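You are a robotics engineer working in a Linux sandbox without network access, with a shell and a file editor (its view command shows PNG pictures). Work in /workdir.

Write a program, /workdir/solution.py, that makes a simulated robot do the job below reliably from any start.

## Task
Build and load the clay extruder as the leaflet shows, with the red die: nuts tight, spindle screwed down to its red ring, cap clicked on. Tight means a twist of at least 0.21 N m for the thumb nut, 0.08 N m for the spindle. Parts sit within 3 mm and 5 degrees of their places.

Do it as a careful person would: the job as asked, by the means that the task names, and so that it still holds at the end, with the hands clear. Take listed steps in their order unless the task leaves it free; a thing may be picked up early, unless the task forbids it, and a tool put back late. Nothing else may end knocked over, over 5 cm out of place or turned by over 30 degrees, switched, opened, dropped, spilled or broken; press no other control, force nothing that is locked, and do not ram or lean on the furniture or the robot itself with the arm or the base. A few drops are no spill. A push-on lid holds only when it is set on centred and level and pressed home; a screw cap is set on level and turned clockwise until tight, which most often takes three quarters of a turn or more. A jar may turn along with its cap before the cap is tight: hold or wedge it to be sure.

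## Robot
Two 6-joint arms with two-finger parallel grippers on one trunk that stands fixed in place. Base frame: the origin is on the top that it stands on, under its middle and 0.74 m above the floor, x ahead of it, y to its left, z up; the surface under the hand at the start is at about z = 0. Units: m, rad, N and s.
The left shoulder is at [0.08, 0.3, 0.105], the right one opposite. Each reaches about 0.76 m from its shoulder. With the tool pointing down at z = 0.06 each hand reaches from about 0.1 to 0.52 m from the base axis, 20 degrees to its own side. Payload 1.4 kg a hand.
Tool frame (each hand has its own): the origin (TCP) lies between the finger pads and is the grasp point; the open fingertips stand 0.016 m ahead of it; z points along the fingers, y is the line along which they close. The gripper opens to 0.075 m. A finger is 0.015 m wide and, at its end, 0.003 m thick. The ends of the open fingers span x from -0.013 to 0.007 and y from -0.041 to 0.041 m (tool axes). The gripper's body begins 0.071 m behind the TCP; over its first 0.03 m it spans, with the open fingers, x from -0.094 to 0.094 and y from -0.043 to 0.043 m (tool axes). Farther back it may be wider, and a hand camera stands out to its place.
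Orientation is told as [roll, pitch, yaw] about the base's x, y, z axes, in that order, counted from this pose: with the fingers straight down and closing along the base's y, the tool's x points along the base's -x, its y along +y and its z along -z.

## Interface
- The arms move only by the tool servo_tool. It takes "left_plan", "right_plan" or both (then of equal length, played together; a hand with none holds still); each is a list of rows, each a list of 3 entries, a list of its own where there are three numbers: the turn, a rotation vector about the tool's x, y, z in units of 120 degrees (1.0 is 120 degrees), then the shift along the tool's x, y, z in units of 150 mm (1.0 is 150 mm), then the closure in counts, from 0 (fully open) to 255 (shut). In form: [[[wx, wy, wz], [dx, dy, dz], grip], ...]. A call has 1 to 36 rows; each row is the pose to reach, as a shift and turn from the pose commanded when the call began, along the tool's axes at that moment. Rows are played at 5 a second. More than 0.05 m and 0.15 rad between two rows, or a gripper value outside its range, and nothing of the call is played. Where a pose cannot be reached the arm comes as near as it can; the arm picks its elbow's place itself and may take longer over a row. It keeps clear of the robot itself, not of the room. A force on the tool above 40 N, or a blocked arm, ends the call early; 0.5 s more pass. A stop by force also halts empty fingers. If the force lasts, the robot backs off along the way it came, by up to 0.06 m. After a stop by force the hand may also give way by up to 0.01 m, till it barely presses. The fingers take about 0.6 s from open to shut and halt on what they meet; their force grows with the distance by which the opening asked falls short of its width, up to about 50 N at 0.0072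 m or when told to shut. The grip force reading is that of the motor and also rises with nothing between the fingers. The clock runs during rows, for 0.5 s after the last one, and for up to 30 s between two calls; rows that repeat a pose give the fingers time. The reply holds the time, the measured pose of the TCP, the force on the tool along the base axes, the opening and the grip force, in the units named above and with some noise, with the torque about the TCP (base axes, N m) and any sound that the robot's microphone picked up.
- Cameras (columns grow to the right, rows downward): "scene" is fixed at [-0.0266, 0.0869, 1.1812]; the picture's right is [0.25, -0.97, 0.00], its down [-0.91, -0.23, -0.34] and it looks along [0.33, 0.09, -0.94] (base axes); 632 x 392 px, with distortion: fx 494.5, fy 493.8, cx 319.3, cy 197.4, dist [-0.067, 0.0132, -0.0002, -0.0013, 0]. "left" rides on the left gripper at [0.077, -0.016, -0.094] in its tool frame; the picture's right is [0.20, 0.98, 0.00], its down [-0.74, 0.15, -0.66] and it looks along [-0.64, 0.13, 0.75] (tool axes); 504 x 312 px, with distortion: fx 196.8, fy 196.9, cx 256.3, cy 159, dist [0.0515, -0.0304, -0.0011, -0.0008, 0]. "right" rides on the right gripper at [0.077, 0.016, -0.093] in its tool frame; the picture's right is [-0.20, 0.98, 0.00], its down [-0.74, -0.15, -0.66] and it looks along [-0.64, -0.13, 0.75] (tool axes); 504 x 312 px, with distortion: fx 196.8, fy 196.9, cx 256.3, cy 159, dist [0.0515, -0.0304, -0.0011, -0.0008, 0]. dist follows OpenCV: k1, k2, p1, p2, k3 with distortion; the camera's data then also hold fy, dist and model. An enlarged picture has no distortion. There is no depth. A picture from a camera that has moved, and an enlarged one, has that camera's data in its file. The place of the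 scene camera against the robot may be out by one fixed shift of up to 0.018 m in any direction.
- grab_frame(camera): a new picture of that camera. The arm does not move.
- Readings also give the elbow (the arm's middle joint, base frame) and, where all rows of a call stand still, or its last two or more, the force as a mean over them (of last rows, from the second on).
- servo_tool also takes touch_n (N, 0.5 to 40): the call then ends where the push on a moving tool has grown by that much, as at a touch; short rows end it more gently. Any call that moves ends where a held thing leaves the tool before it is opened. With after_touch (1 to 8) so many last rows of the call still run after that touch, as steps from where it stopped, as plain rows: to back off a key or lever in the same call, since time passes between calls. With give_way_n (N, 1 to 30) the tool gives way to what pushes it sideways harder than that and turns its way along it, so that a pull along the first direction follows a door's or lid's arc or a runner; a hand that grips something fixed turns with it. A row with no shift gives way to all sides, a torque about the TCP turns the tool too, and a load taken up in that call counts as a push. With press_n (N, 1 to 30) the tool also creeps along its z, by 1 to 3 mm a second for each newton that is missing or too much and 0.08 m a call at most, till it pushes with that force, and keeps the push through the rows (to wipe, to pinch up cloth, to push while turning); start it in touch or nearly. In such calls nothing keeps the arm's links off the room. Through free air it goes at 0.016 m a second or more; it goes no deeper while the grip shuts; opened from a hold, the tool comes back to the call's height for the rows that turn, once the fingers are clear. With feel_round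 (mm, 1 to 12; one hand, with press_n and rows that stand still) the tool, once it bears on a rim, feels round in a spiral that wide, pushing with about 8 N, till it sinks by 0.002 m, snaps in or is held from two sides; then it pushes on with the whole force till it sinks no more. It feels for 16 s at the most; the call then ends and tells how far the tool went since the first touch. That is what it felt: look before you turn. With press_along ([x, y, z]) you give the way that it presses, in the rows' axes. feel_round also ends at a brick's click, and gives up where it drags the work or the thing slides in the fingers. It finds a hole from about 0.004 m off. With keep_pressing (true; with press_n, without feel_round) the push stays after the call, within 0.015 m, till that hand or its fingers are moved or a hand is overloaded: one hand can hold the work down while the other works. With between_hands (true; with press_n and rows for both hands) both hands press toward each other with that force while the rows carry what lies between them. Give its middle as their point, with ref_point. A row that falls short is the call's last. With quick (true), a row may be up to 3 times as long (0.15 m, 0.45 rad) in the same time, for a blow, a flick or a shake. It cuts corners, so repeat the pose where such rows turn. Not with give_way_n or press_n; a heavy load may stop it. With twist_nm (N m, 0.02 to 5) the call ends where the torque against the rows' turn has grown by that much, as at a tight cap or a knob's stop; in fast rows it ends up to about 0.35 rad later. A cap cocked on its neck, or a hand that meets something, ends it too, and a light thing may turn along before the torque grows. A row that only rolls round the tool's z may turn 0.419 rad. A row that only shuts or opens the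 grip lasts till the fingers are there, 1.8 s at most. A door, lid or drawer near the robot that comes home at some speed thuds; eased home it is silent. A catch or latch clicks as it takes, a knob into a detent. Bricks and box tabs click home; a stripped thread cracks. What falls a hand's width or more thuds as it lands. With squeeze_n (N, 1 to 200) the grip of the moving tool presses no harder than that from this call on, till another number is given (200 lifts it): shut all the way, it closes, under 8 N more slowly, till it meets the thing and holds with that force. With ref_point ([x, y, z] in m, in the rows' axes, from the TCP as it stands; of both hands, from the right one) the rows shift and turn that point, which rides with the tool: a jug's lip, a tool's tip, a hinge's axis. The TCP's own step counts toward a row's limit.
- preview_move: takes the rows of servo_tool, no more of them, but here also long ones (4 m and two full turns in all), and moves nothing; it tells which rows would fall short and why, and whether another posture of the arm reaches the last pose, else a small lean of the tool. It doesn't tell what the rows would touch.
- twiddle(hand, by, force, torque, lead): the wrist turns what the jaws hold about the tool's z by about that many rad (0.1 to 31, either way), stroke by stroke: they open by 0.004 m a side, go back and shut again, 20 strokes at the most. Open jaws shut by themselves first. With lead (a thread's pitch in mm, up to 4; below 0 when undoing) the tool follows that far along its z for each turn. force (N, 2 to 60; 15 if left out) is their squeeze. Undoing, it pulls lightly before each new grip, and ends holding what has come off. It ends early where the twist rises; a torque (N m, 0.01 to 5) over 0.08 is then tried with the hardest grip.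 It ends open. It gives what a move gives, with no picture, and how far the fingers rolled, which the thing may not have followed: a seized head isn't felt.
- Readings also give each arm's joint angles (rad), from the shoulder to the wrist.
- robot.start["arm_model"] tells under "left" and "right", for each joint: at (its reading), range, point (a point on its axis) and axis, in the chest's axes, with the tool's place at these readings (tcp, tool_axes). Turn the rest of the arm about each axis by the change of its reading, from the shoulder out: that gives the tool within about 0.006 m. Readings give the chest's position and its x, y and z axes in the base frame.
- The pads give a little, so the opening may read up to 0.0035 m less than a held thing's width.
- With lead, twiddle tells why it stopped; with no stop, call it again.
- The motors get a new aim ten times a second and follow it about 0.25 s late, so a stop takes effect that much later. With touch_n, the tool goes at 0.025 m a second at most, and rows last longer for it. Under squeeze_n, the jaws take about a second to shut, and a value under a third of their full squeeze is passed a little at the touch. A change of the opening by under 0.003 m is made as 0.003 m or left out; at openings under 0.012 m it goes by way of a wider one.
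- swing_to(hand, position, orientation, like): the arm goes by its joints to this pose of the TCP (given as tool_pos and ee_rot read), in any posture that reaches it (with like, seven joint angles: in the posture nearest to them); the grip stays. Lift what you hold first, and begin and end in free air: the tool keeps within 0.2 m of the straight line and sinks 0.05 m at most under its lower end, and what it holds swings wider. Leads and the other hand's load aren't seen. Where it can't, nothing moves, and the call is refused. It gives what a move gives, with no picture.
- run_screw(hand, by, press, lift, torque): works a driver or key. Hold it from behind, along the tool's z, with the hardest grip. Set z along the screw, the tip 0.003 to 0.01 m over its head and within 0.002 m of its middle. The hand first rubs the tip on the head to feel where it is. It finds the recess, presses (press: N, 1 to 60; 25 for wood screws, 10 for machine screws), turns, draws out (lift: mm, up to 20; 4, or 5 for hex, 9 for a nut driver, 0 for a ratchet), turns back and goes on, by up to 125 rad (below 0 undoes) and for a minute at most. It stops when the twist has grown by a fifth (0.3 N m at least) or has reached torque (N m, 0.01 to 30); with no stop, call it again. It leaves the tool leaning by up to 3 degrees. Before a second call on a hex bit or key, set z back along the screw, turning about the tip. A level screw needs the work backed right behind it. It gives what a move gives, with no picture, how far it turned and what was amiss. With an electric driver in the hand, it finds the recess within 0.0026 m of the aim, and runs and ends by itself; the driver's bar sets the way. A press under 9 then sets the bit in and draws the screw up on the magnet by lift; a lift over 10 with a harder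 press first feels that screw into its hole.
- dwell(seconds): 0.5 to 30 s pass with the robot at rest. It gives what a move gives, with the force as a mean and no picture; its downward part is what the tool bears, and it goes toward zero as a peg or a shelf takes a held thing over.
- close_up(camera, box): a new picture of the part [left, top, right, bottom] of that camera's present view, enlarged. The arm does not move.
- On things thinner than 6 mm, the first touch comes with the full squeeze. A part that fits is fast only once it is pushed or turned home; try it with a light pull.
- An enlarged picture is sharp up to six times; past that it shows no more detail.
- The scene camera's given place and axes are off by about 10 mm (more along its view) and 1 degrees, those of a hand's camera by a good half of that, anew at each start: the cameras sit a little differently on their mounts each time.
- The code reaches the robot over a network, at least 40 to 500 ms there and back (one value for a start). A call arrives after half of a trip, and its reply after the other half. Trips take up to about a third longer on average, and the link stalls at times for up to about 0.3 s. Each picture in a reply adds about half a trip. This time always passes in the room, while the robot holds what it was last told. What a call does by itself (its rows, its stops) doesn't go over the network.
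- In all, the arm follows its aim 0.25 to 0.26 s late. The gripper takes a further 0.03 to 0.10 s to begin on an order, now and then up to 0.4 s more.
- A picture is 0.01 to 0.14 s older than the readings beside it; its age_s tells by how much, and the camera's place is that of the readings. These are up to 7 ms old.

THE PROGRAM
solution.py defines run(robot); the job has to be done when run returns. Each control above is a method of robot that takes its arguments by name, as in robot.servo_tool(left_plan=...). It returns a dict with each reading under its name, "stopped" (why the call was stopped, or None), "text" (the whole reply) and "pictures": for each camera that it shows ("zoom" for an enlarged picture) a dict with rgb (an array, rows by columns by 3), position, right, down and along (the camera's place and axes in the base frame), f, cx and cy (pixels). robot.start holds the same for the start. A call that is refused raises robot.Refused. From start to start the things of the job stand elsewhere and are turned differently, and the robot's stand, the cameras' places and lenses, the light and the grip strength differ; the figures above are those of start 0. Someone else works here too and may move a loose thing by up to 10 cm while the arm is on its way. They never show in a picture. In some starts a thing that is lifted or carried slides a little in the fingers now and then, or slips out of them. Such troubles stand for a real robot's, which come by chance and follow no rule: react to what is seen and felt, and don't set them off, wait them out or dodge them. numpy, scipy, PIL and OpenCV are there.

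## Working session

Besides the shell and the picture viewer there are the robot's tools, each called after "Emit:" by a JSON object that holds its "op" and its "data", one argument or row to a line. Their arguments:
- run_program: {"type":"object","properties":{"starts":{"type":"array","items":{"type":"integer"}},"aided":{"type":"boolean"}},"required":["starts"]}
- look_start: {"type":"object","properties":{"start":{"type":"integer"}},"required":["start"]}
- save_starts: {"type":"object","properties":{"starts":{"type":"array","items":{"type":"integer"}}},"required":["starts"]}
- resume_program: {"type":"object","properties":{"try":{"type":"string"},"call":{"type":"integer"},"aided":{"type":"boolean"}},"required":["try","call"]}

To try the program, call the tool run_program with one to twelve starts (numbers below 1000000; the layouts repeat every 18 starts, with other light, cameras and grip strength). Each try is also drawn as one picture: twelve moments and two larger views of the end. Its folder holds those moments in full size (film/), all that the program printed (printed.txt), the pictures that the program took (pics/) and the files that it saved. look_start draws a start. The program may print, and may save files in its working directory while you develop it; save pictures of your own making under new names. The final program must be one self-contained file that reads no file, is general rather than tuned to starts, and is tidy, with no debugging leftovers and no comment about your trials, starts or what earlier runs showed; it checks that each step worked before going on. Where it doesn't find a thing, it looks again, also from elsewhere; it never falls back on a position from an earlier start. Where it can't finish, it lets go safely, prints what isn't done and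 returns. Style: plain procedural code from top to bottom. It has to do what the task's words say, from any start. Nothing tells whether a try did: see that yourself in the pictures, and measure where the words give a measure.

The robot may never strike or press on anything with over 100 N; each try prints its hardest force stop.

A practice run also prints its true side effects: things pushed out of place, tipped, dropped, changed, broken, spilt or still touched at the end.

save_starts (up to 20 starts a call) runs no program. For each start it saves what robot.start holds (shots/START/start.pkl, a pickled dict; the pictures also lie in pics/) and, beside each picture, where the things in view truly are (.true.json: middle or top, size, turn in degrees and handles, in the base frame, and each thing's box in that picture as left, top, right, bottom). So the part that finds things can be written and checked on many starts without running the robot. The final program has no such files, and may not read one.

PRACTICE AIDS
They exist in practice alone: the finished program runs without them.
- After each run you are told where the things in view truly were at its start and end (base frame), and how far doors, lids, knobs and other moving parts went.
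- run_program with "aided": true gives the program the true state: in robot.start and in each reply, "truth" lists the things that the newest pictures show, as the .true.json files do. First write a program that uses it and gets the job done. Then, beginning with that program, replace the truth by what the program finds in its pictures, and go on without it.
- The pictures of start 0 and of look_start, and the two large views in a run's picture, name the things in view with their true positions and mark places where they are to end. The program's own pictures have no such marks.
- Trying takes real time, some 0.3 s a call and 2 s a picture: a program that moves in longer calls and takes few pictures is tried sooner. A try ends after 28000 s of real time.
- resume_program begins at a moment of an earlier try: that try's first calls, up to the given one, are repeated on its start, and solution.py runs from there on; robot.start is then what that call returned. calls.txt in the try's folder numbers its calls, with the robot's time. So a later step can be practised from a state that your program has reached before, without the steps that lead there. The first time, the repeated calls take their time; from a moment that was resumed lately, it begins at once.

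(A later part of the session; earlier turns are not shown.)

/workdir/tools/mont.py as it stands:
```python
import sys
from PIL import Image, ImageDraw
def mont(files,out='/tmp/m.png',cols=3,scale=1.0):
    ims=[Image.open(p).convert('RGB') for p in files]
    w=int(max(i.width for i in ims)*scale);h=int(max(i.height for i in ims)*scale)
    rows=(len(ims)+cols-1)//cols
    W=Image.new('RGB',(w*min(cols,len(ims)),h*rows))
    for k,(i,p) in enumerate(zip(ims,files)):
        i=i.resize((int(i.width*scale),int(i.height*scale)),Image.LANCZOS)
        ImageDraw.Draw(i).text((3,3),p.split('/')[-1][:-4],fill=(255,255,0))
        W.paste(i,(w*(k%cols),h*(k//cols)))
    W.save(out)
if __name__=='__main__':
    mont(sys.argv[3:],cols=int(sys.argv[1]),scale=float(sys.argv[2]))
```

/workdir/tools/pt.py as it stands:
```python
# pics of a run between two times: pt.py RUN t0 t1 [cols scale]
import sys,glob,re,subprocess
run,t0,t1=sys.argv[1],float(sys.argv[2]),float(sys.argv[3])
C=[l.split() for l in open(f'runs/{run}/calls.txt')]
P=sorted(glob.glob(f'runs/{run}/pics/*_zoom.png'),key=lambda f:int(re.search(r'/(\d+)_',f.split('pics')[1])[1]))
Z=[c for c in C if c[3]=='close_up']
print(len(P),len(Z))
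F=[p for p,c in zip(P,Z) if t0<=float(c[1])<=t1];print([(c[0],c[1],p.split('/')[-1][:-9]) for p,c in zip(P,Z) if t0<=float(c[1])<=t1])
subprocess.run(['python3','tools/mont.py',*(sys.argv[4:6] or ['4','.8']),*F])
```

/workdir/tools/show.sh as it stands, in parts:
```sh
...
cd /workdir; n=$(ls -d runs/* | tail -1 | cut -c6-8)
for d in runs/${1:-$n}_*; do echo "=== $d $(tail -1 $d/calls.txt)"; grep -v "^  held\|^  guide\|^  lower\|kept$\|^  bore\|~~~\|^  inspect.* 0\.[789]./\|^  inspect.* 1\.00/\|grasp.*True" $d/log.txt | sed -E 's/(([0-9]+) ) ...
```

Emit:
{"op": "run_program", "data": {
  "starts": [38,39,41,42,43,44,45,48,49,50,51,52]
}}

```text
start 38: the program ran to its end; ended at 2302 s after 889 calls; force stops 0; side effects: none; picture: runs/057_start38/film.png
truly, at the start (base frame, m): strap die middle [0.124, 0.472, 0.008], turned 78.0 degrees; extruder barrel middle [0.462, 0.355, 0.043], turned -130.0 degrees; clay slug middle [0.481, 0.197, 0.015], turned 161.0 degrees; clay slug middle [0.421, 0.54, 0.015], turned 60.0 degrees; piston middle [0.39, 0.443, 0.018], turned 134.0 degrees; crosshead middle [0.2, 0.082, 0.007], turned -30.0 degrees; wing handle middle [0.195, 0.252, 0.009], turned 11.0 degrees; thumb nut middle [0.401, -0.053, 0.008], turned -60.0 degrees; thumb nut middle [0.498, 0.135, 0.008], turned 173.0 degrees; spindle middle [0.47, 0.032, 0.013], turned 49.0 degrees; lock cap middle [0.349, -0.047, 0.009], turned 28.0 degrees; long ware board middle [0.48, -0.2, 0.006], turned -88.0 degrees; star die middle [0.255, 0.43, 0.008], turned -70.0 degrees; spindle block middle [0.425, 0.1, 0.017], turned -90.0 degrees; coil die middle [0.265, 0.61, 0.008], turned -70.0 degrees; leaflet middle [0.655, 0.506, 0.133],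 turned -91.0 degrees
truly, at the end (base frame, m): extruder barrel middle [0.359, 0.3, 0.105], turned -101.0 degrees; clay slug middle [0.358, 0.3, 0.083], turned 172.0 degrees; clay slug middle [0.362, 0.3, 0.113], turned 35.0 degrees; piston middle [0.359, 0.3, 0.146], turned 105.0 degrees; crosshead middle [0.36, 0.3, 0.174], turned -91.0 degrees; wing handle middle [0.361, 0.3, 0.248], turned 91.0 degrees; thumb nut middle [0.36, 0.244, 0.189], turned 123.0 degrees; thumb nut middle [0.36, 0.356, 0.189], turned -162.0 degrees; spindle middle [0.36, 0.3, 0.215], turned -61.0 degrees; lock cap middle [0.36, 0.3, 0.266], turned 73.0 degrees; star die middle [0.255, 0.43, 0.008], turned -70.0 degrees; coil die middle [0.265, 0.61, 0.008], turned -70.0 degrees

start 39: the program ran to its end; ended at 1969 s after 814 calls; force stops 0; side effects: none; picture: runs/057_start39/film.png
truly, at the start (base frame, m): strap die middle [0.174, -0.071, 0.008], turned 154.0 degrees; extruder barrel middle [0.366, 0.051, 0.043], turned 20.0 degrees; clay slug middle [0.469, -0.053, 0.015], turned -175.0 degrees; clay slug middle [0.524, -0.369, 0.015], turned -121.0 degrees; piston middle [0.439, -0.165, 0.018], turned -132.0 degrees; crosshead middle [0.288, -0.479, 0.007], turned -99.0 degrees; wing handle middle [0.29, -0.313, 0.009], turned 88.0 degrees; thumb nut middle [0.216, -0.382, 0.008], turned -29.0 degrees; thumb nut middle [0.134, -0.458, 0.008], turned -165.0 degrees; spindle middle [0.302, -0.621, 0.012], turned 11.0 degrees; lock cap middle [0.465, -0.385, 0.009], turned -67.0 degrees; bagged clay middle [0.45, 0.25, 0.043], turned -94.0 degrees; spindle block middle [0.425, -0.5, 0.017], turned -90.0 degrees; coil die middle [0.265, 0.01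, 0.008], turned -70.0 degrees; star die middle [0.255, -0.17, 0.008], turned -70.0 degrees; leaflet middle [0.623, -0.065, 0.133], turned -87.0 degrees
truly, at the end (base frame, m): extruder barrel middle [0.361, -0.299, 0.105], turned -25.0 degrees; piston middle [0.36, -0.299, 0.146], turned -147.0 degrees; crosshead middle [0.36, -0.299, 0.174], turned 90.0 degrees; wing handle middle [0.361, -0.3, 0.248], turned -89.0 degrees; thumb nut middle [0.36, -0.356, 0.189], turned 32.0 degrees; thumb nut middle [0.36, -0.244, 0.189], turned 9.0 degrees; spindle middle [0.36, -0.299, 0.215], turned -133.0 degrees; lock cap middle [0.36, -0.299, 0.266], turned -113.0 degrees; spindle block middle [0.425, -0.5, 0.017], turned -90.0 degrees

start 41: the program ran to its end; ended at 1988 s after 892 calls; force stops 0; side effects: none; picture: runs/057_start41/film.png
truly, at the start (base frame, m): strap die middle [0.084, -0.083, 0.008], turned 104.0 degrees; extruder barrel middle [0.38, 0.045, 0.043], turned -58.0 degrees; clay slug middle [0.216, -0.383, 0.015], turned 149.0 degrees; clay slug middle [0.449, -0.07, 0.015], turned 12.0 degrees; piston middle [0.382, 0.135, 0.018], turned 58.0 degrees; crosshead middle [0.502, -0.189, 0.007], turned -87.0 degrees; wing handle middle [0.302, -0.311, 0.009], turned 111.0 degrees; thumb nut middle [0.141, -0.152, 0.008], turned 94.0 degrees; thumb nut middle [0.229, -0.234, 0.008], turned -102.0 degrees; spindle middle [0.181, -0.491, 0.012], turned 157.0 degrees; lock cap middle [0.495, -0.407, 0.009], turned 143.0 degrees; bagged clay middle [0.45, 0.35, 0.043], turned -94.0 degrees; spindle block middle [0.425, -0.4, 0.017], turned -90.0 degrees; coil die middle [0.265, 0.11, 0.008], turned -70.0 degrees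; star die middle [0.255, -0.07, 0.008], turned -70.0 degrees; leaflet middle [0.661, 0.037, 0.133], turned -88.0 degrees
truly, at the end (base frame, m): extruder barrel middle [0.359, -0.2, 0.105], turned -103.0 degrees; piston middle [0.359, -0.199, 0.146], turned 13.0 degrees; crosshead middle [0.361, -0.2, 0.174], turned -90.0 degrees; wing handle middle [0.361, -0.2, 0.248], turned -90.0 degrees; thumb nut middle [0.36, -0.256, 0.189], turned 121.0 degrees; thumb nut middle [0.36, -0.144, 0.189], turned -110.0 degrees; spindle middle [0.361, -0.2, 0.215], turned 178.0 degrees; lock cap middle [0.361, -0.2, 0.266], turned 158.0 degrees; spindle block middle [0.426, -0.4, 0.017], turned -90.0 degrees

start 42: the program ran to its end; ended at 2431 s after 1077 calls; force stops 0; side effects: none; picture: runs/057_start42/film.png
truly, at the start (base frame, m): strap die middle [0.099, 0.466, 0.008], turned 156.0 degrees; extruder barrel middle [0.491, 0.329, 0.043], turned 177.0 degrees; clay slug middle [0.394, 0.632, 0.015], turned -59.0 degrees; clay slug middle [0.488, 0.572, 0.015], turned 80.0 degrees; piston middle [0.433, 0.501, 0.018], turned -159.0 degrees; crosshead middle [0.104, 0.117, 0.007], turned 132.0 degrees; wing handle middle [0.217, 0.324, 0.009], turned 25.0 degrees; thumb nut middle [0.468, 0.189, 0.008], turned -18.0 degrees; thumb nut middle [0.282, 0.038, 0.008], turned -96.0 degrees; spindle middle [0.502, 0.058, 0.013], turned -73.0 degrees; lock cap middle [0.173, 0.217, 0.009], turned 27.0 degrees; coil die middle [0.265, 0.61, 0.008], turned -70.0 degrees; long ware board middle [0.48, -0.2, 0.006], turned -88.0 degrees; star die middle [0.255, 0.43, 0.008], turned -70.0 degrees; bagged clay middle [0.45, 0.85, 0.043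], turned -94.0 degrees; spindle block middle [0.425, 0.1, 0.017], turned -90.0 degrees
truly, at the end (base frame, m): strap die middle [0.36, 0.3, 0.06], turned 87.0 degrees; extruder barrel middle [0.359, 0.301, 0.105], turned 176.0 degrees; clay slug middle [0.36, 0.302, 0.113], turned -104.0 degrees; clay slug middle [0.359, 0.299, 0.083], turned 49.0 degrees; piston middle [0.359, 0.301, 0.146], turned 171.0 degrees; crosshead middle [0.361, 0.3, 0.174], turned 90.0 degrees; wing handle middle [0.362, 0.3, 0.248], turned 90.0 degrees; thumb nut middle [0.36, 0.356, 0.189], turned -104.0 degrees; thumb nut middle [0.36, 0.244, 0.189], turned -167.0 degrees; spindle middle [0.361, 0.3, 0.215], turned -153.0 degrees; lock cap middle [0.361, 0.3, 0.266], turned 117.0 degrees; star die middle [0.255, 0.43, 0.008], turned -70.0 degrees; coil die middle [0.265, 0.61, 0.008], turned -70.0 degrees

start 43: the program ran to its end; ended at 2025 s after 1275 calls; force stops 0; side effects: none; picture: runs/057_start43/film.png
truly, at the start (base frame, m): strap die middle [0.232, 0.298, 0.008], turned -24.0 degrees; extruder barrel middle [0.149, 0.429, 0.043], turned 46.0 degrees; clay slug middle [0.473, 0.282, 0.015], turned -59.0 degrees; clay slug middle [0.362, 0.603, 0.015], turned -4.0 degrees; piston middle [0.463, 0.561, 0.018], turned 74.0 degrees; crosshead middle [0.158, 0.078, 0.007], turned -6.0 degrees; wing handle middle [0.207, 0.179, 0.009], turned -36.0 degrees; thumb nut middle [0.464, 0.361, 0.008], turned 102.0 degrees; thumb nut middle [0.311, 0.169, 0.008], turned 78.0 degrees; spindle middle [0.524, 0.174, 0.013], turned 5.0 degrees; lock cap middle [0.274, 0.073, 0.009], turned 115.0 degrees; long ware board middle [0.48, -0.2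, 0.006], turned -88.0 degrees; star die middle [0.255, 0.43, 0.008], turned -70.0 degrees; spindle block middle [0.425, 0.1, 0.017], turned -90.0 degrees; leaflet middle [0.636, 0.525, 0.133], turned -89.0 degrees; coil die middle [0.265, 0.61, 0.008], turned -70.0 degrees
truly, at the end (base frame, m): strap die middle [0.36, 0.3, 0.06], turned -92.0 degrees; extruder barrel middle [0.36, 0.3, 0.105], turned -45.0 degrees; clay slug middle [0.359, 0.299, 0.113], turned -88.0 degrees; clay slug middle [0.361, 0.302, 0.083], turned -51.0 degrees; piston middle [0.359, 0.3, 0.146], turned 74.0 degrees; crosshead middle [0.579, 0.273, 0.016], turned 75.0 degrees; wing handle middle [0.207, 0.179, 0.009], turned -36.0 degrees; thumb nut middle [0.464, 0.361, 0.008], turned 102.0 degrees; thumb nut middle [0.311, 0.169, 0.008], turned 78.0 degrees; spindle middle [0.455, 0.517, 0.012], turned 104.0 degrees; lock cap middle [0.274, 0.073, 0.009], turned 115.0 degrees; star die middle [0.255, 0.43, 0.008], turned -70.0 degrees; coil die middle [0.265, 0.61, 0.008], turned -70.0 degrees

start 44: the program ran to its end; ended at 2045 s after 800 calls; force stops 0; side effects: none; picture: runs/057_start44/film.png
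truly, at the start (base frame, m): strap die middle [0.366, 0.607, 0.008], turned -117.0 degrees; extruder barrel middle [0.493, 0.566, 0.043], turned -167.0 degrees; clay slug middle [0.293, 0.481, 0.015], turned 83.0 degrees; clay slug middle [0.437, 0.286, 0.015], turned 17.0 degrees; piston middle [0.438, 0.392, 0.018], turned -81.0 degrees; crosshead middle [0.506, 0.175, 0.007], turned 50.0 degrees; wing handle middle [0.204, 0.23, 0.009], turned 149.0 degrees; thumb nut middle [0.508, 0.281, 0.008], turned -8.0 degrees; thumb nut middle [0.277, -0.058, 0.008], turned -113.0 degrees; spindle middle [0.408, 0.131, 0.012], turned -73.0 degrees; lock cap middle [0.213, 0.149, 0.009], turned -32.0 degrees; coil die middle [0.265, 0.56, 0.008], turned -70.0 degrees; long ware board middle [0.48, -0.25, 0.006], turned -88.0 degrees; star die middle [0.255, 0.38, 0.008], turned -70.0 degrees; bagged clay middle [0.45, 0.8, 0.043], turned -94.0 degrees; spindle block middle [0.425, 0.05, 0.017], turned -90.0 degrees
truly, at the end (base frame, m): strap die middle [0.36, 0.25, 0.06], turned 88.0 degrees; extruder barrel middle [0.36, 0.25, 0.105], turned 162.0 degrees; clay slug middle [0.358, 0.248, 0.113], turned 29.0 degrees; clay slug middle [0.359, 0.252, 0.083], turned -57.0 degrees; piston middle [0.36, 0.249, 0.146], turned -112.0 degrees; crosshead middle [0.359, 0.25, 0.174], turned -90.0 degrees; wing handle middle [0.36, 0.251, 0.248], turned -91.0 degrees; thumb nut middle [0.36, 0.194, 0.189], turned -51.0 degrees; thumb nut middle [0.36, 0.306, 0.189], turned -31.0 degrees; spindle middle [0.359, 0.25, 0.215], turned -142.0 degrees; lock cap middle [0.359, 0.25, 0.266], turned 43.0 degrees; coil die middle [0.265, 0.56, 0.008], turned -70.0 degrees; star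 die middle [0.255, 0.38, 0.008], turned -70.0 degrees

start 45: the program ran to its end; ended at 2322 s after 822 calls; force stops 0; side effects: none; picture: runs/057_start45/film.png
truly, at the start (base frame, m): strap die middle [0.128, -0.181, 0.008], turned -101.0 degrees; extruder barrel middle [0.46, -0.029, 0.043], turned -121.0 degrees; clay slug middle [0.387, -0.328, 0.015], turned -174.0 degrees; clay slug middle [0.483, -0.123, 0.015], turned 48.0 degrees; piston middle [0.492, 0.104, 0.018], turned 69.0 degrees; crosshead middle [0.243, -0.415, 0.007], turned -177.0 degrees; wing handle middle [0.25, -0.334, 0.009], turned -173.0 degrees; thumb nut middle [0.306, -0.519, 0.008], turned 103.0 degrees; thumb nut middle [0.194, -0.527, 0.008], turned -15.0 degrees; spindle middle [0.535, -0.468, 0.012], turned 82.0 degrees; lock cap middle [0.462, -0.245, 0.009], turned 155.0 degrees; bagged clay middle [0.45, 0.35, 0.043], turned -94.0 degrees; coil die middle [0.265, 0.11, 0.008], turned -70.0 degrees; spindle block middle [0.425, -0.4, 0.017], turned -90.0 degrees; leaflet middle [0.649, 0.008, 0.133], turned -88.0 degrees; long ware board middle [0.48, -0.7, 0.006], turned -88.0 degrees
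truly, at the end (base frame, m): extruder barrel middle [0.36, -0.2, 0.105], turned -151.0 degrees; piston middle [0.36, -0.2, 0.146], turned 39.0 degrees; crosshead middle [0.36, -0.201, 0.174], turned -90.0 degrees; wing handle middle [0.361, -0.201, 0.248], turned -90.0 degrees; thumb nut middle [0.36, -0.144, 0.189], turned -143.0 degrees; thumb nut middle [0.36, -0.256, 0.189], turned 81.0 degrees; spindle middle [0.36, -0.201, 0.215], turned -127.0 degrees; lock cap middle [0.36, -0.201, 0.266], turned 96.0 degrees; spindle block middle [0.425, -0.4, 0.017], turned -90.0 degrees

start 48: the program ran to its end; ended at 1890 s after 775 calls; force stops 0; side effects: none; picture: runs/057_start48/film.png
truly, at the start (base frame, m): strap die middle [0.483, -0.017, 0.008], turned 48.0 degrees; extruder barrel middle [0.484, -0.222, 0.043], turned 3.0 degrees; clay slug middle [0.147, -0.166, 0.015], turned -173.0 degrees; clay slug middle [0.378, 0.034, 0.015], turned -164.0 degrees; piston middle [0.458, 0.12, 0.018], turned 149.0 degrees; crosshead middle [0.319, -0.527, 0.007], turned 155.0 degrees; wing handle middle [0.175, 0.039, 0.009], turned 176.0 degrees; thumb nut middle [0.316, -0.358, 0.008], turned 152.0 degrees; thumb nut middle [0.171, -0.427, 0.008], turned 63.0 degrees; spindle middle [0.201, -0.301, 0.012], turned -112.0 degrees; lock cap middle [0.222, -0.43, 0.009], turned 137.0 degrees; bagged clay middle [0.45, 0.35, 0.043], turned -94.0 degrees; coil die middle [0.265, 0.11, 0.008], turned -70.0 degrees; spindle block middle [0.425, -0.4, 0.017], turned -90.0 degrees; long ware board middle [0.48, -0.7, 0.006], turned -88.0 degrees; leaflet middle [0.656, -0.023, 0.133], turned -92.0 degrees
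truly, at the end (base frame, m): strap die middle [0.36, -0.2, 0.06], turned 89.0 degrees; extruder barrel middle [0.359, -0.2, 0.105], turned 3.0 degrees; clay slug middle [0.362, -0.201, 0.083], turned 158.0 degrees; piston middle [0.359, -0.2, 0.146], turned 118.0 degrees; crosshead middle [0.36, -0.201, 0.174], turned -91.0 degrees; wing handle middle [0.361, -0.2, 0.248], turned 90.0 degrees; thumb nut middle [0.36, -0.144, 0.189], turned -158.0 degrees; thumb nut middle [0.36, -0.256, 0.189], turned -179.0 degrees; spindle middle [0.36, -0.201, 0.215], turned -118.0 degrees; lock cap middle [0.36, -0.201, 0.266], turned -148.0 degrees; spindle block middle [0.425, -0.4, 0.017], turned -90.0 degrees

start 49: the program ran to its end; ended at 1932 s after 811 calls; force stops 0; side effects: none; picture: runs/057_start49/film.png
truly, at the start (base frame, m): strap die middle [0.241, 0.348, 0.008], turned -4.0 degrees; extruder barrel middle [0.394, 0.666, 0.043], turned -133.0 degrees; clay slug middle [0.38, 0.538, 0.015], turned 82.0 degrees; clay slug middle [0.48, 0.632, 0.015], turned 43.0 degrees; piston middle [0.456, 0.398, 0.018], turned 176.0 degrees; crosshead middle [0.255, 0.127, 0.007], turned -85.0 degrees; wing handle middle [0.118, 0.48, 0.009], turned -70.0 degrees; thumb nut middle [0.178, 0.063, 0.008], turned -169.0 degrees; thumb nut middle [0.333, 0.139, 0.008], turned 141.0 degrees; spindle middle [0.188, 0.282, 0.013], turned 177.0 degrees; lock cap middle [0.168, 0.175, 0.009], turned 130.0 degrees; coil die middle [0.265, 0.61, 0.008], turned -70.0 degrees; long ware board middle [0.48, -0.2, 0.006], turned -88.0 degrees; star die middle [0.255, 0.43, 0.008], turned -70.0 degrees; bagged clay middle [0.45, 0.85, 0.043],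 turned -94.0 degrees; spindle block middle [0.425, 0.1, 0.017], turned -90.0 degrees
truly, at the end (base frame, m): strap die middle [0.359, 0.3, 0.06], turned -92.0 degrees; extruder barrel middle [0.359, 0.3, 0.105], turned -178.0 degrees; clay slug middle [0.361, 0.3, 0.113], turned 49.0 degrees; clay slug middle [0.357, 0.299, 0.083], turned -1.0 degrees; piston middle [0.359, 0.3, 0.146], turned -169.0 degrees; crosshead middle [0.36, 0.3, 0.174], turned -90.0 degrees; wing handle middle [0.361, 0.3, 0.248], turned -90.0 degrees; thumb nut middle [0.36, 0.244, 0.189], turned -77.0 degrees; thumb nut middle [0.36, 0.356, 0.189], turned -160.0 degrees; spindle middle [0.36, 0.3, 0.215], turned -114.0 degrees; lock cap middle [0.36, 0.3, 0.266], turned -140.0 degrees; star die middle [0.255, 0.43, 0.008], turned -70.0 degrees; coil die middle [0.265, 0.61, 0.008], turned -70.0 degrees

start 50: the program ran to its end; ended at 2273 s after 875 calls; force stops 0; side effects: none; picture: runs/057_start50/film.png
truly, at the start (base frame, m): strap die middle [0.107, 0.486, 0.008], turned 138.0 degrees; extruder barrel middle [0.448, 0.677, 0.043], turned 93.0 degrees; clay slug middle [0.442, 0.433, 0.015], turned 99.0 degrees; clay slug middle [0.167, 0.4, 0.015], turned 68.0 degrees; piston middle [0.38, 0.533, 0.018], turned -66.0 degrees; crosshead middle [0.52, 0.183, 0.007], turned 68.0 degrees; wing handle middle [0.199, 0.187, 0.009], turned -178.0 degrees; thumb nut middle [0.389, -0.023, 0.008], turned -86.0 degrees; thumb nut middle [0.348, 0.145, 0.008], turned 101.0 degrees; spindle middle [0.308, 0.067, 0.012], turned -148.0 degrees; lock cap middle [0.202, 0.089, 0.009], turned -104.0 degrees; long ware board middle [0.48, -0.2, 0.006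], turned -88.0 degrees; star die middle [0.255, 0.43, 0.008], turned -70.0 degrees; spindle block middle [0.425, 0.1, 0.017], turned -90.0 degrees; coil die middle [0.265, 0.61, 0.008], turned -70.0 degrees; leaflet middle [0.659, 0.538, 0.133], turned -89.0 degrees
truly, at the end (base frame, m): extruder barrel middle [0.36, 0.3, 0.105], turned 47.0 degrees; clay slug middle [0.361, 0.301, 0.113], turned 100.0 degrees; piston middle [0.359, 0.3, 0.146], turned -98.0 degrees; crosshead middle [0.36, 0.3, 0.174], turned -90.0 degrees; wing handle middle [0.36, 0.301, 0.248], turned 90.0 degrees; thumb nut middle [0.36, 0.244, 0.189], turned -14.0 degrees; thumb nut middle [0.36, 0.356, 0.189], turned 165.0 degrees; spindle middle [0.36, 0.3, 0.215], turned -112.0 degrees; lock cap middle [0.36, 0.3, 0.266], turned -30.0 degrees; star die middle [0.255, 0.43, 0.008], turned -70.0 degrees; coil die middle [0.265, 0.61, 0.008], turned -70.0 degrees

start 51: the program ran to its end; ended at 2245 s after 859 calls; force stops 0; side effects: none; picture: runs/057_start51/film.png
truly, at the start (base frame, m): strap die middle [0.363, -0.001, 0.008], turned -88.0 degrees; extruder barrel middle [0.376, 0.085, 0.043], turned 176.0 degrees; clay slug middle [0.148, -0.104, 0.015], turned 0.0 degrees; clay slug middle [0.13, 0.008, 0.015], turned 66.0 degrees; piston middle [0.48, -0.135, 0.018], turned -110.0 degrees; crosshead middle [0.52, -0.318, 0.007], turned 167.0 degrees; wing handle middle [0.216, -0.223, 0.009], turned 107.0 degrees; thumb nut middle [0.268, 0.005, 0.008], turned -78.0 degrees; thumb nut middle [0.513, -0.231, 0.008], turned -116.0 degrees; spindle middle [0.28, -0.458, 0.013], turned 111.0 degrees; lock cap middle [0.205, -0.407, 0.009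], turned -134.0 degrees; bagged clay middle [0.45, 0.35, 0.043], turned -94.0 degrees; coil die middle [0.265, 0.11, 0.008], turned -70.0 degrees; long ware board middle [0.48, -0.7, 0.006], turned -88.0 degrees; spindle block middle [0.425, -0.4, 0.017], turned -90.0 degrees; leaflet middle [0.652, 0.024, 0.133], turned -93.0 degrees
truly, at the end (base frame, m): strap die middle [0.36, -0.2, 0.06], turned 94.0 degrees; extruder barrel middle [0.36, -0.2, 0.105], turned 131.0 degrees; piston middle [0.359, -0.2, 0.146], turned -80.0 degrees; crosshead middle [0.36, -0.2, 0.174], turned -90.0 degrees; wing handle middle [0.202, -0.228, 0.009], turned 108.0 degrees; thumb nut middle [0.36, -0.256, 0.189], turned -118.0 degrees; thumb nut middle [0.36, -0.144, 0.189], turned -109.0 degrees; spindle middle [0.36, -0.2, 0.215], turned -76.0 degrees; star die middle [0.255, -0.07, 0.008], turned -70.0 degrees; spindle block middle [0.425, -0.4, 0.017], turned -90.0 degrees; coil die middle [0.265, 0.11, 0.008], turned -70.0 degrees

start 52: the program ran to its end; ended at 2132 s after 844 calls; force stops 0; side effects: none; picture: runs/057_start52/film.png
truly, at the start (base frame, m): strap die middle [0.353, -0.037, 0.008], turned 9.0 degrees; extruder barrel middle [0.461, -0.154, 0.043], turned 165.0 degrees; clay slug middle [0.332, -0.458, 0.015], turned -102.0 degrees; clay slug middle [0.408, 0.035, 0.015], turned 102.0 degrees; piston middle [0.133, -0.186, 0.018], turned 85.0 degrees; crosshead middle [0.292, -0.571, 0.007], turned 22.0 degrees; wing handle middle [0.209, -0.339, 0.009], turned -149.0 degrees; thumb nut middle [0.597, -0.413, 0.008], turned -58.0 degrees; thumb nut middle [0.495, -0.413, 0.008], turned 63.0 degrees; spindle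 middle [0.176, -0.473, 0.012], turned -167.0 degrees; lock cap middle [0.476, -0.29, 0.009], turned 135.0 degrees; bagged clay middle [0.45, 0.25, 0.043], turned -94.0 degrees; spindle block middle [0.425, -0.5, 0.017], turned -90.0 degrees; coil die middle [0.265, 0.01, 0.008], turned -70.0 degrees; long ware board middle [0.48, -0.8, 0.006], turned -88.0 degrees; leaflet middle [0.636, -0.074, 0.133], turned -89.0 degrees
truly, at the end (base frame, m): strap die middle [0.36, -0.3, 0.06], turned -93.0 degrees; extruder barrel middle [0.36, -0.3, 0.105], turned 150.0 degrees; clay slug middle [0.362, -0.301, 0.083], turned 55.0 degrees; piston middle [0.36, -0.3, 0.146], turned 70.0 degrees; crosshead middle [0.36, -0.3, 0.174], turned -90.0 degrees; wing handle middle [0.361, -0.3, 0.248], turned -91.0 degrees; thumb nut middle [0.36, -0.244, 0.189], turned -4.0 degrees; thumb nut middle [0.36, -0.356, 0.189], turned 60.0 degrees; spindle middle [0.36, -0.3, 0.215], turned -111.0 degrees; lock cap middle [0.36, -0.3, 0.266], turned 61.0 degrees; spindle block middle [0.425, -0.5, 0.017], turned -90.0 degrees
```

```bash
cd /workdir; for s in 43 51; do echo == $s; grep -v "^  held\|^  guide\|^  lower\|kept$\|^  bore" runs/057_start$s/log.txt | sed -E 's/(([0-9]+) )(\2 ){3,}/\2.. /g' | cut -c1-170 | awk '/# seat_cross|# seat_handle/{p=1} p' | (if [ $s = 51 ]; then awk '/# seat_handle/{p=1} p'; else cat; fi) | head -70; done; for d in runs/057_*; do echo $d $(grep -c Setback $d/log.txt) $(grep -c "left the tool" $d/log.txt) $(tail -1 $d/log.txt); done
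```

```text
== 43
# seat_crosshead 448.7
  grasp 455 crosshead False lean 0 [166.   74.8  -0.1] at 0 yaw 180  gap 47.9
  grasp 465 crosshead True lean 0 [166.2  74.9  -0.4] at 0 yaw 180  gap 31.7
  inspect crosshead [ 0.4  0.1  2.6  0.1 -0.1  0.3] 0.09/9 []
  inspect crosshead [-0.  -0.8  0.2 -3.7  1.   1.1] 0.22/51 []
  at confirm < seat_crosshead t 677.4
Setback: the crosshead is not seen at its seat.
  not seen crosshead FORGOTTEN
  detour crosshead room 8.6 lean 6 [400. 500.   0.]
  NOT HOLDING crosshead 0.0139
  grasp 728 crosshead False lean 6 [499.2 304.4   0. ] at -18 yaw -0 FAINT gap 47.9
  detour crosshead room 8.6 lean 18 [400. 500.   0.]
  NOT HOLDING crosshead 0.0139
  grasp 786 crosshead False lean 18 [506.3 301.1   0. ] at -18 yaw -0 FAINT gap 47.9
  detour crosshead room 8.5 lean 30 [400. 500.   0.]
  NOT HOLDING crosshead 0.0139
  grasp 838 crosshead False lean 30 [515.5 304.1   0. ] at -19 yaw -0 FAINT gap 47.9
  NOT HOLDING crosshead 0.0139
  grasp 894 crosshead False lean 12 [516.6 296.    0. ] at -0 yaw 180 FAINT gap 47.9
  NOT HOLDING crosshead 0.0139
  grasp 953 crosshead False lean 4 [523.4 292.   -0. ] at 0 yaw 180 FAINT gap 47.9
  NOT HOLDING crosshead 0.0139
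  grasp 1011 crosshead False lean 24 [532.8 294.    0. ] at -1 yaw 180 FAINT gap 47.9
  detour crosshead room 8.5 lean 24 [400. 500.   0.]
  NOT HOLDING crosshead 0.0139
  grasp 1063 crosshead False lean 24 [537.9 289.3   0. ] at -19 yaw -0 FAINT gap 47.9
  at take < seat_crosshead t 1094.1
Setback: the crosshead could not be taken.
  NOT HOLDING crosshead 0.0139
  grasp 1122 crosshead False lean 0 [539.6 291.7  -0. ] at 0 yaw 180 FAINT gap 47.9
  detour crosshead room 8.3 lean 36 [400. 500.   0.]
  NOT HOLDING crosshead 0.0139
  grasp 1189 crosshead False lean 36 [543.  287.7   0. ] at -20 yaw -0 FAINT gap 47.9
  detour crosshead room 7.6 lean 12 [360. 520.   0.]
  NOT HOLDING crosshead 0.0139
  grasp 1245 crosshead False lean 12 [548.8 286.3   0. ] at -18 yaw 180 FAINT gap 47.9
  detour crosshead room 8.4 lean 24 [400. 500.   0.]
  NOT HOLDING crosshead 0.0139
  grasp 1298 crosshead False lean 24 [555.9 286.    0. ] at -37 yaw -0 FAINT gap 47.9
  detour crosshead room 8.3 lean 36 [400. 500.   0.]
  NOT HOLDING crosshead 0.0139
  grasp 1354 crosshead False lean 36 [561.8 280.7   0. ] at -20 yaw -0 FAINT gap 47.9
  detour crosshead room 8.0 lean 48 [420. 500.   0.]
  NOT HOLDING crosshead 0.0139
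  grasp 1406 crosshead False lean 48 [560. 277.   0.] at -21 yaw -0 FAINT gap 47.9
  detour crosshead room 7.8 lean 6 [360. 500.   0.]
  NOT HOLDING crosshead 0.0139
  grasp 1462 crosshead False lean 6 [563.3 279.6   0. ] at -18 yaw 180 FAINT gap 47.9
  detour crosshead room 8.3 lean 30 [400. 500.   0.]
  NOT HOLDING crosshead 0.0139
  grasp 1534 crosshead False lean 30 [564.6 278.1   0. ] at -19 yaw -0 FAINT gap 47.9
  at take < seat_crosshead t 1564.9
Setback: the crosshead could not be taken.
  NOT HOLDING crosshead 0.0139
  grasp 1599 crosshead False lean 16 [563.  271.3   0. ] at -0 yaw 180 FAINT gap 47.9
  detour crosshead room 8.0 lean 42 [400. 500.   0.]
  NOT HOLDING crosshead 0.0139
  grasp 1663 crosshead False lean 42 [564.8 269.5   0. ] at -2 yaw -0 FAINT gap 47.9
  NOT HOLDING crosshead 0.0139
  grasp 1724 crosshead False lean 12 [567.3 272.    0. ] at -0 yaw 180 FAINT gap 47.9
  NOT HOLDING crosshead 0.0139
  grasp 1798 crosshead False lean 24 [569.6 271.1   0. ] at -1 yaw 180 FAINT gap 47.9
  detour crosshead room -2.2 lean 30 [360. 520.   0.]
  NOT HOLDING crosshead 0.0139
  grasp 1865 crosshead False lean 30 [570.1 270.5   0. ] at -19 yaw 180 FAINT gap 47.9
  detour crosshead room -2.5 lean 24 [360. 500.   0.]
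  STOP stopped in row 21 (left hand): the arm was blocked (upper arm on somet 1941.7
  at travel < grasp < take < seat_crosshead t 1942.6
Setback: the arm was stopped on its way (stopped in row 21 (left hand): the arm was blocked (upper arm on something outside); the commanded pose is now the measured one).
  detour crosshead room -4.6 lean 36 [380. 520.   0.]
== 51
# seat_handle 2177.2
  detour handle room 9.8 lean 42 [ 189.9 -568.2    0. ]
  grasp 2184 handle True lean 42 [ 218.7 -222.3   -1. ] at 2 yaw -0  gap 26.9
  at travel < lay_down < take < insert < seat_handle t 2212.6
Setback: there is no clear way for the arm.
Setback: there is no clear way for the arm.
Setback: there is no clear way for the arm.
Setback: there is no clear way for the arm.
Setback: there is no clear way for the arm.
Setback: there is no clear way for the arm.
# stand_back 2212.6
  at travel < lay_down < put_aside < recover < stand_back t 2212.6
Setback: there is no clear way for the arm.
Setback: there is no clear way for the arm.
# open_hand 2212.6
Not done: the handle, the turn of the handle, the cap.
runs/057_start38 4 3 The extruder is built and loaded.
runs/057_start39 0 0 The extruder is built and loaded.
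runs/057_start41 1 0 The extruder is built and loaded.
runs/057_start42 0 0 The extruder is built and loaded.
runs/057_start43 6 0 Not done: the crosshead, the first nut, the second nut, the spindle, the handle, the turn of the handle, the cap.
runs/057_start44 0 0 The extruder is built and loaded.
runs/057_start45 0 0 The extruder is built and loaded.
runs/057_start48 0 0 The extruder is built and loaded.
runs/057_start49 0 0 The extruder is built and loaded.
runs/057_start50 0 0 The extruder is built and loaded.
runs/057_start51 8 0 Not done: the handle, the turn of the handle, the cap.
runs/057_start52 0 0 The extruder is built and loaded.
```

```bash
cd /workdir && awk '/# seat_crosshead/{p=1} p' runs/057_start43/log.txt | head -14 | cut -c1-900; ls runs/057_start43/fit*cross* | head; python3 tools/mont.py 3 1 $(ls runs/057_start43/fit* | awk '/crosshead/{p=1} p' | head -6)
```

```text
# seat_crosshead 448.7
  not seen handle kept
  grasp 455 crosshead False lean 0 [166.   74.8  -0.1] at 0 yaw 180  gap 47.9
  held 478 crosshead gap 31.7 fit 0.60/116 [-0.4 -0.1 10. ] lean 0.4 side 0.1 
  grasp 465 crosshead True lean 0 [166.2  74.9  -0.4] at 0 yaw 180  gap 31.7
  held 490 crosshead gap 31.7 fit 0.56/81 [-0.4 -0.1 10. ] lean 0.4 side 0.1 
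  held 492 crosshead gap 31.7 fit 0.49/63 [-0.4 -0.1 10. ] lean 0.4 side 0.1 
  guide stand [ 0.8 -0.   0.3] 0.98/64
  lower crosshead n=14 sight [ 1.5 -0.2  1.9] [-0.3 -0.1  9.6] >4 [0.5 0.2 7. ] >2 [ 1.5 -1.9  6.5] >9 [-0.4 -1.1  8.7] >4 [ 0.2 -1.   6.8] >2 [ 1.7 -3.3  6.4] >-2 [ 1.2 -3.3  6. ] >-4 [ 1.  -3.3  6. ] >9 [-0.1  1.8  9. ] >4 [0.3 2.  6.9] >2 [ 2.2 -1.   6.2] >-2 [ 2.  -0.7  6. ] >-4 [ 2.5 -0.9  4.1] >9 [2.3 1.1 8.9] >4 [1.8 0.4 5.1] >-2 [1.5 0.1 5. ] >-4 [1.9 0.1 3. ] >9 [-1.4  0.4  8.7] >4 [-0.8  0.3  3.2] >-2 [ 0.2  1.5  1.9 -0.3 -0.9 -0.1] [-2.  -0.4 -1.1]
  inspect crosshead [ 0.4  0.1  2.6  0.1 -0.1  0.3] 0.09/9 []
  inspect crosshead [-0.  -0.8  0.2 -3.7  1.   1.1] 0.22/51 []
  at confirm < seat_crosshead t 677.4
Setback: the crosshead is not seen at its seat.
  not seen crosshead FORGOTTEN
runs/057_start43/fit_022_check_cross_28.png
runs/057_start43/fit_023_crosshead.png
runs/057_start43/fit_024_crosshead.png
runs/057_start43/fit_025_crosshead.png
runs/057_start43/fit_027_in_crosshead.png
runs/057_start43/fit_028_in_crosshead.png
runs/057_start43/fit_029_check_cross_17.png
runs/057_start43/fit_030_check_cross_19.png
runs/057_start43/fit_031_check_cross_13.png
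runs/057_start43/fit_032_check_cross_16.png
```

View /tmp/m.png

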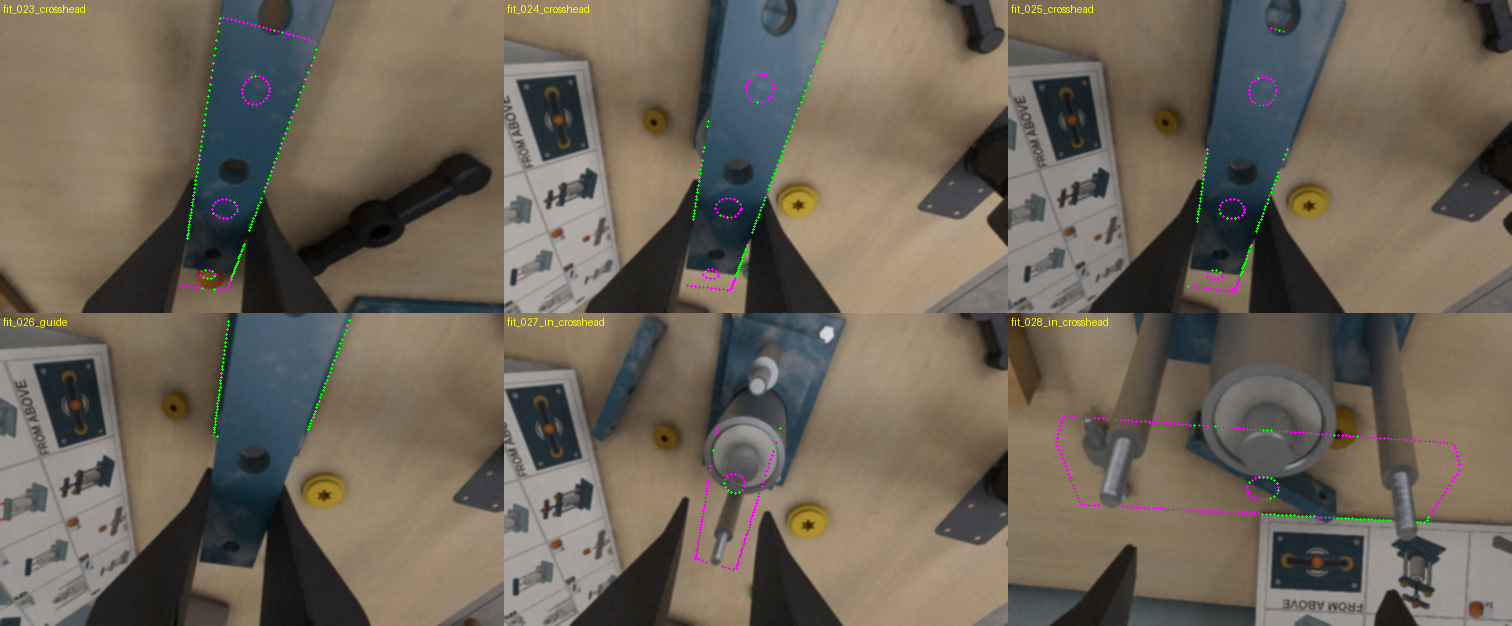

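```bash
cd /workdir && grep "grasp" runs/057_start43/log.txt | head -8 | cut -c1-100; grep crosshead runs/057_start43/checks.txt | head -8; python3 tools/pt.py 057_start43 449 480 3 1
```

```text
  grasp 152 die True lean 14 [217.5 298.    1.2] at 1 yaw -0  gap 44.2
  grasp 220 barrel True lean 28 [136.2 426.6  -0.4] at -0 yaw 90  gap 56.4
  grasp 275 slug True lean 8 [347.2 603.7  -2.3] at 0 yaw 45  gap 41.3
  grasp 334 slug True lean 8 [460.7 283.6  -1.6] at 0 yaw 30  gap 41.6
  grasp 390 piston True lean 8 [448.2 561.4  -1.7] at 0 yaw -0  gap 21.1
  grasp 455 crosshead False lean 0 [166.   74.8  -0.1] at 0 yaw 180  gap 47.9
  grasp 465 crosshead True lean 0 [166.2  74.9  -0.4] at 0 yaw 180  gap 31.7
  grasp 728 crosshead False lean 6 [499.2 304.4   0. ] at -18 yaw -0 FAINT gap 47.9
455 crosshead 0.012 0.28 -9.8 -12.4 0.0
465 crosshead 0.008 0.44 -10.0 1.0 -0.1
469 crosshead 0.008 0.44 0.2 0.1 -0.3
688 crosshead 0.012 0.18 -8.0 -1.9 0.0
728 crosshead 0.012 0.19 -1.8 10.3 0.0
741 crosshead 0.008 0.13 1.7 7.4 0.0
786 crosshead 0.012 0.16 -2.3 12.9 0.0
799 crosshead 0.008 0.14 0.8 5.9 -0.3
659 659
[('291', '455.1', '330'), ('292', '455.6', '331'), ('293', '456.1', '332'), ('294', '457.0', '333'), ('295', '457.8', '334'), ('296', '458.3', '335'), ('297', '458.7', '336'), ('298', '459.2', '337'), ('301', '464.9', '340'), ('304', '468.7', '343'), ('310', '478.3', '350')]
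```

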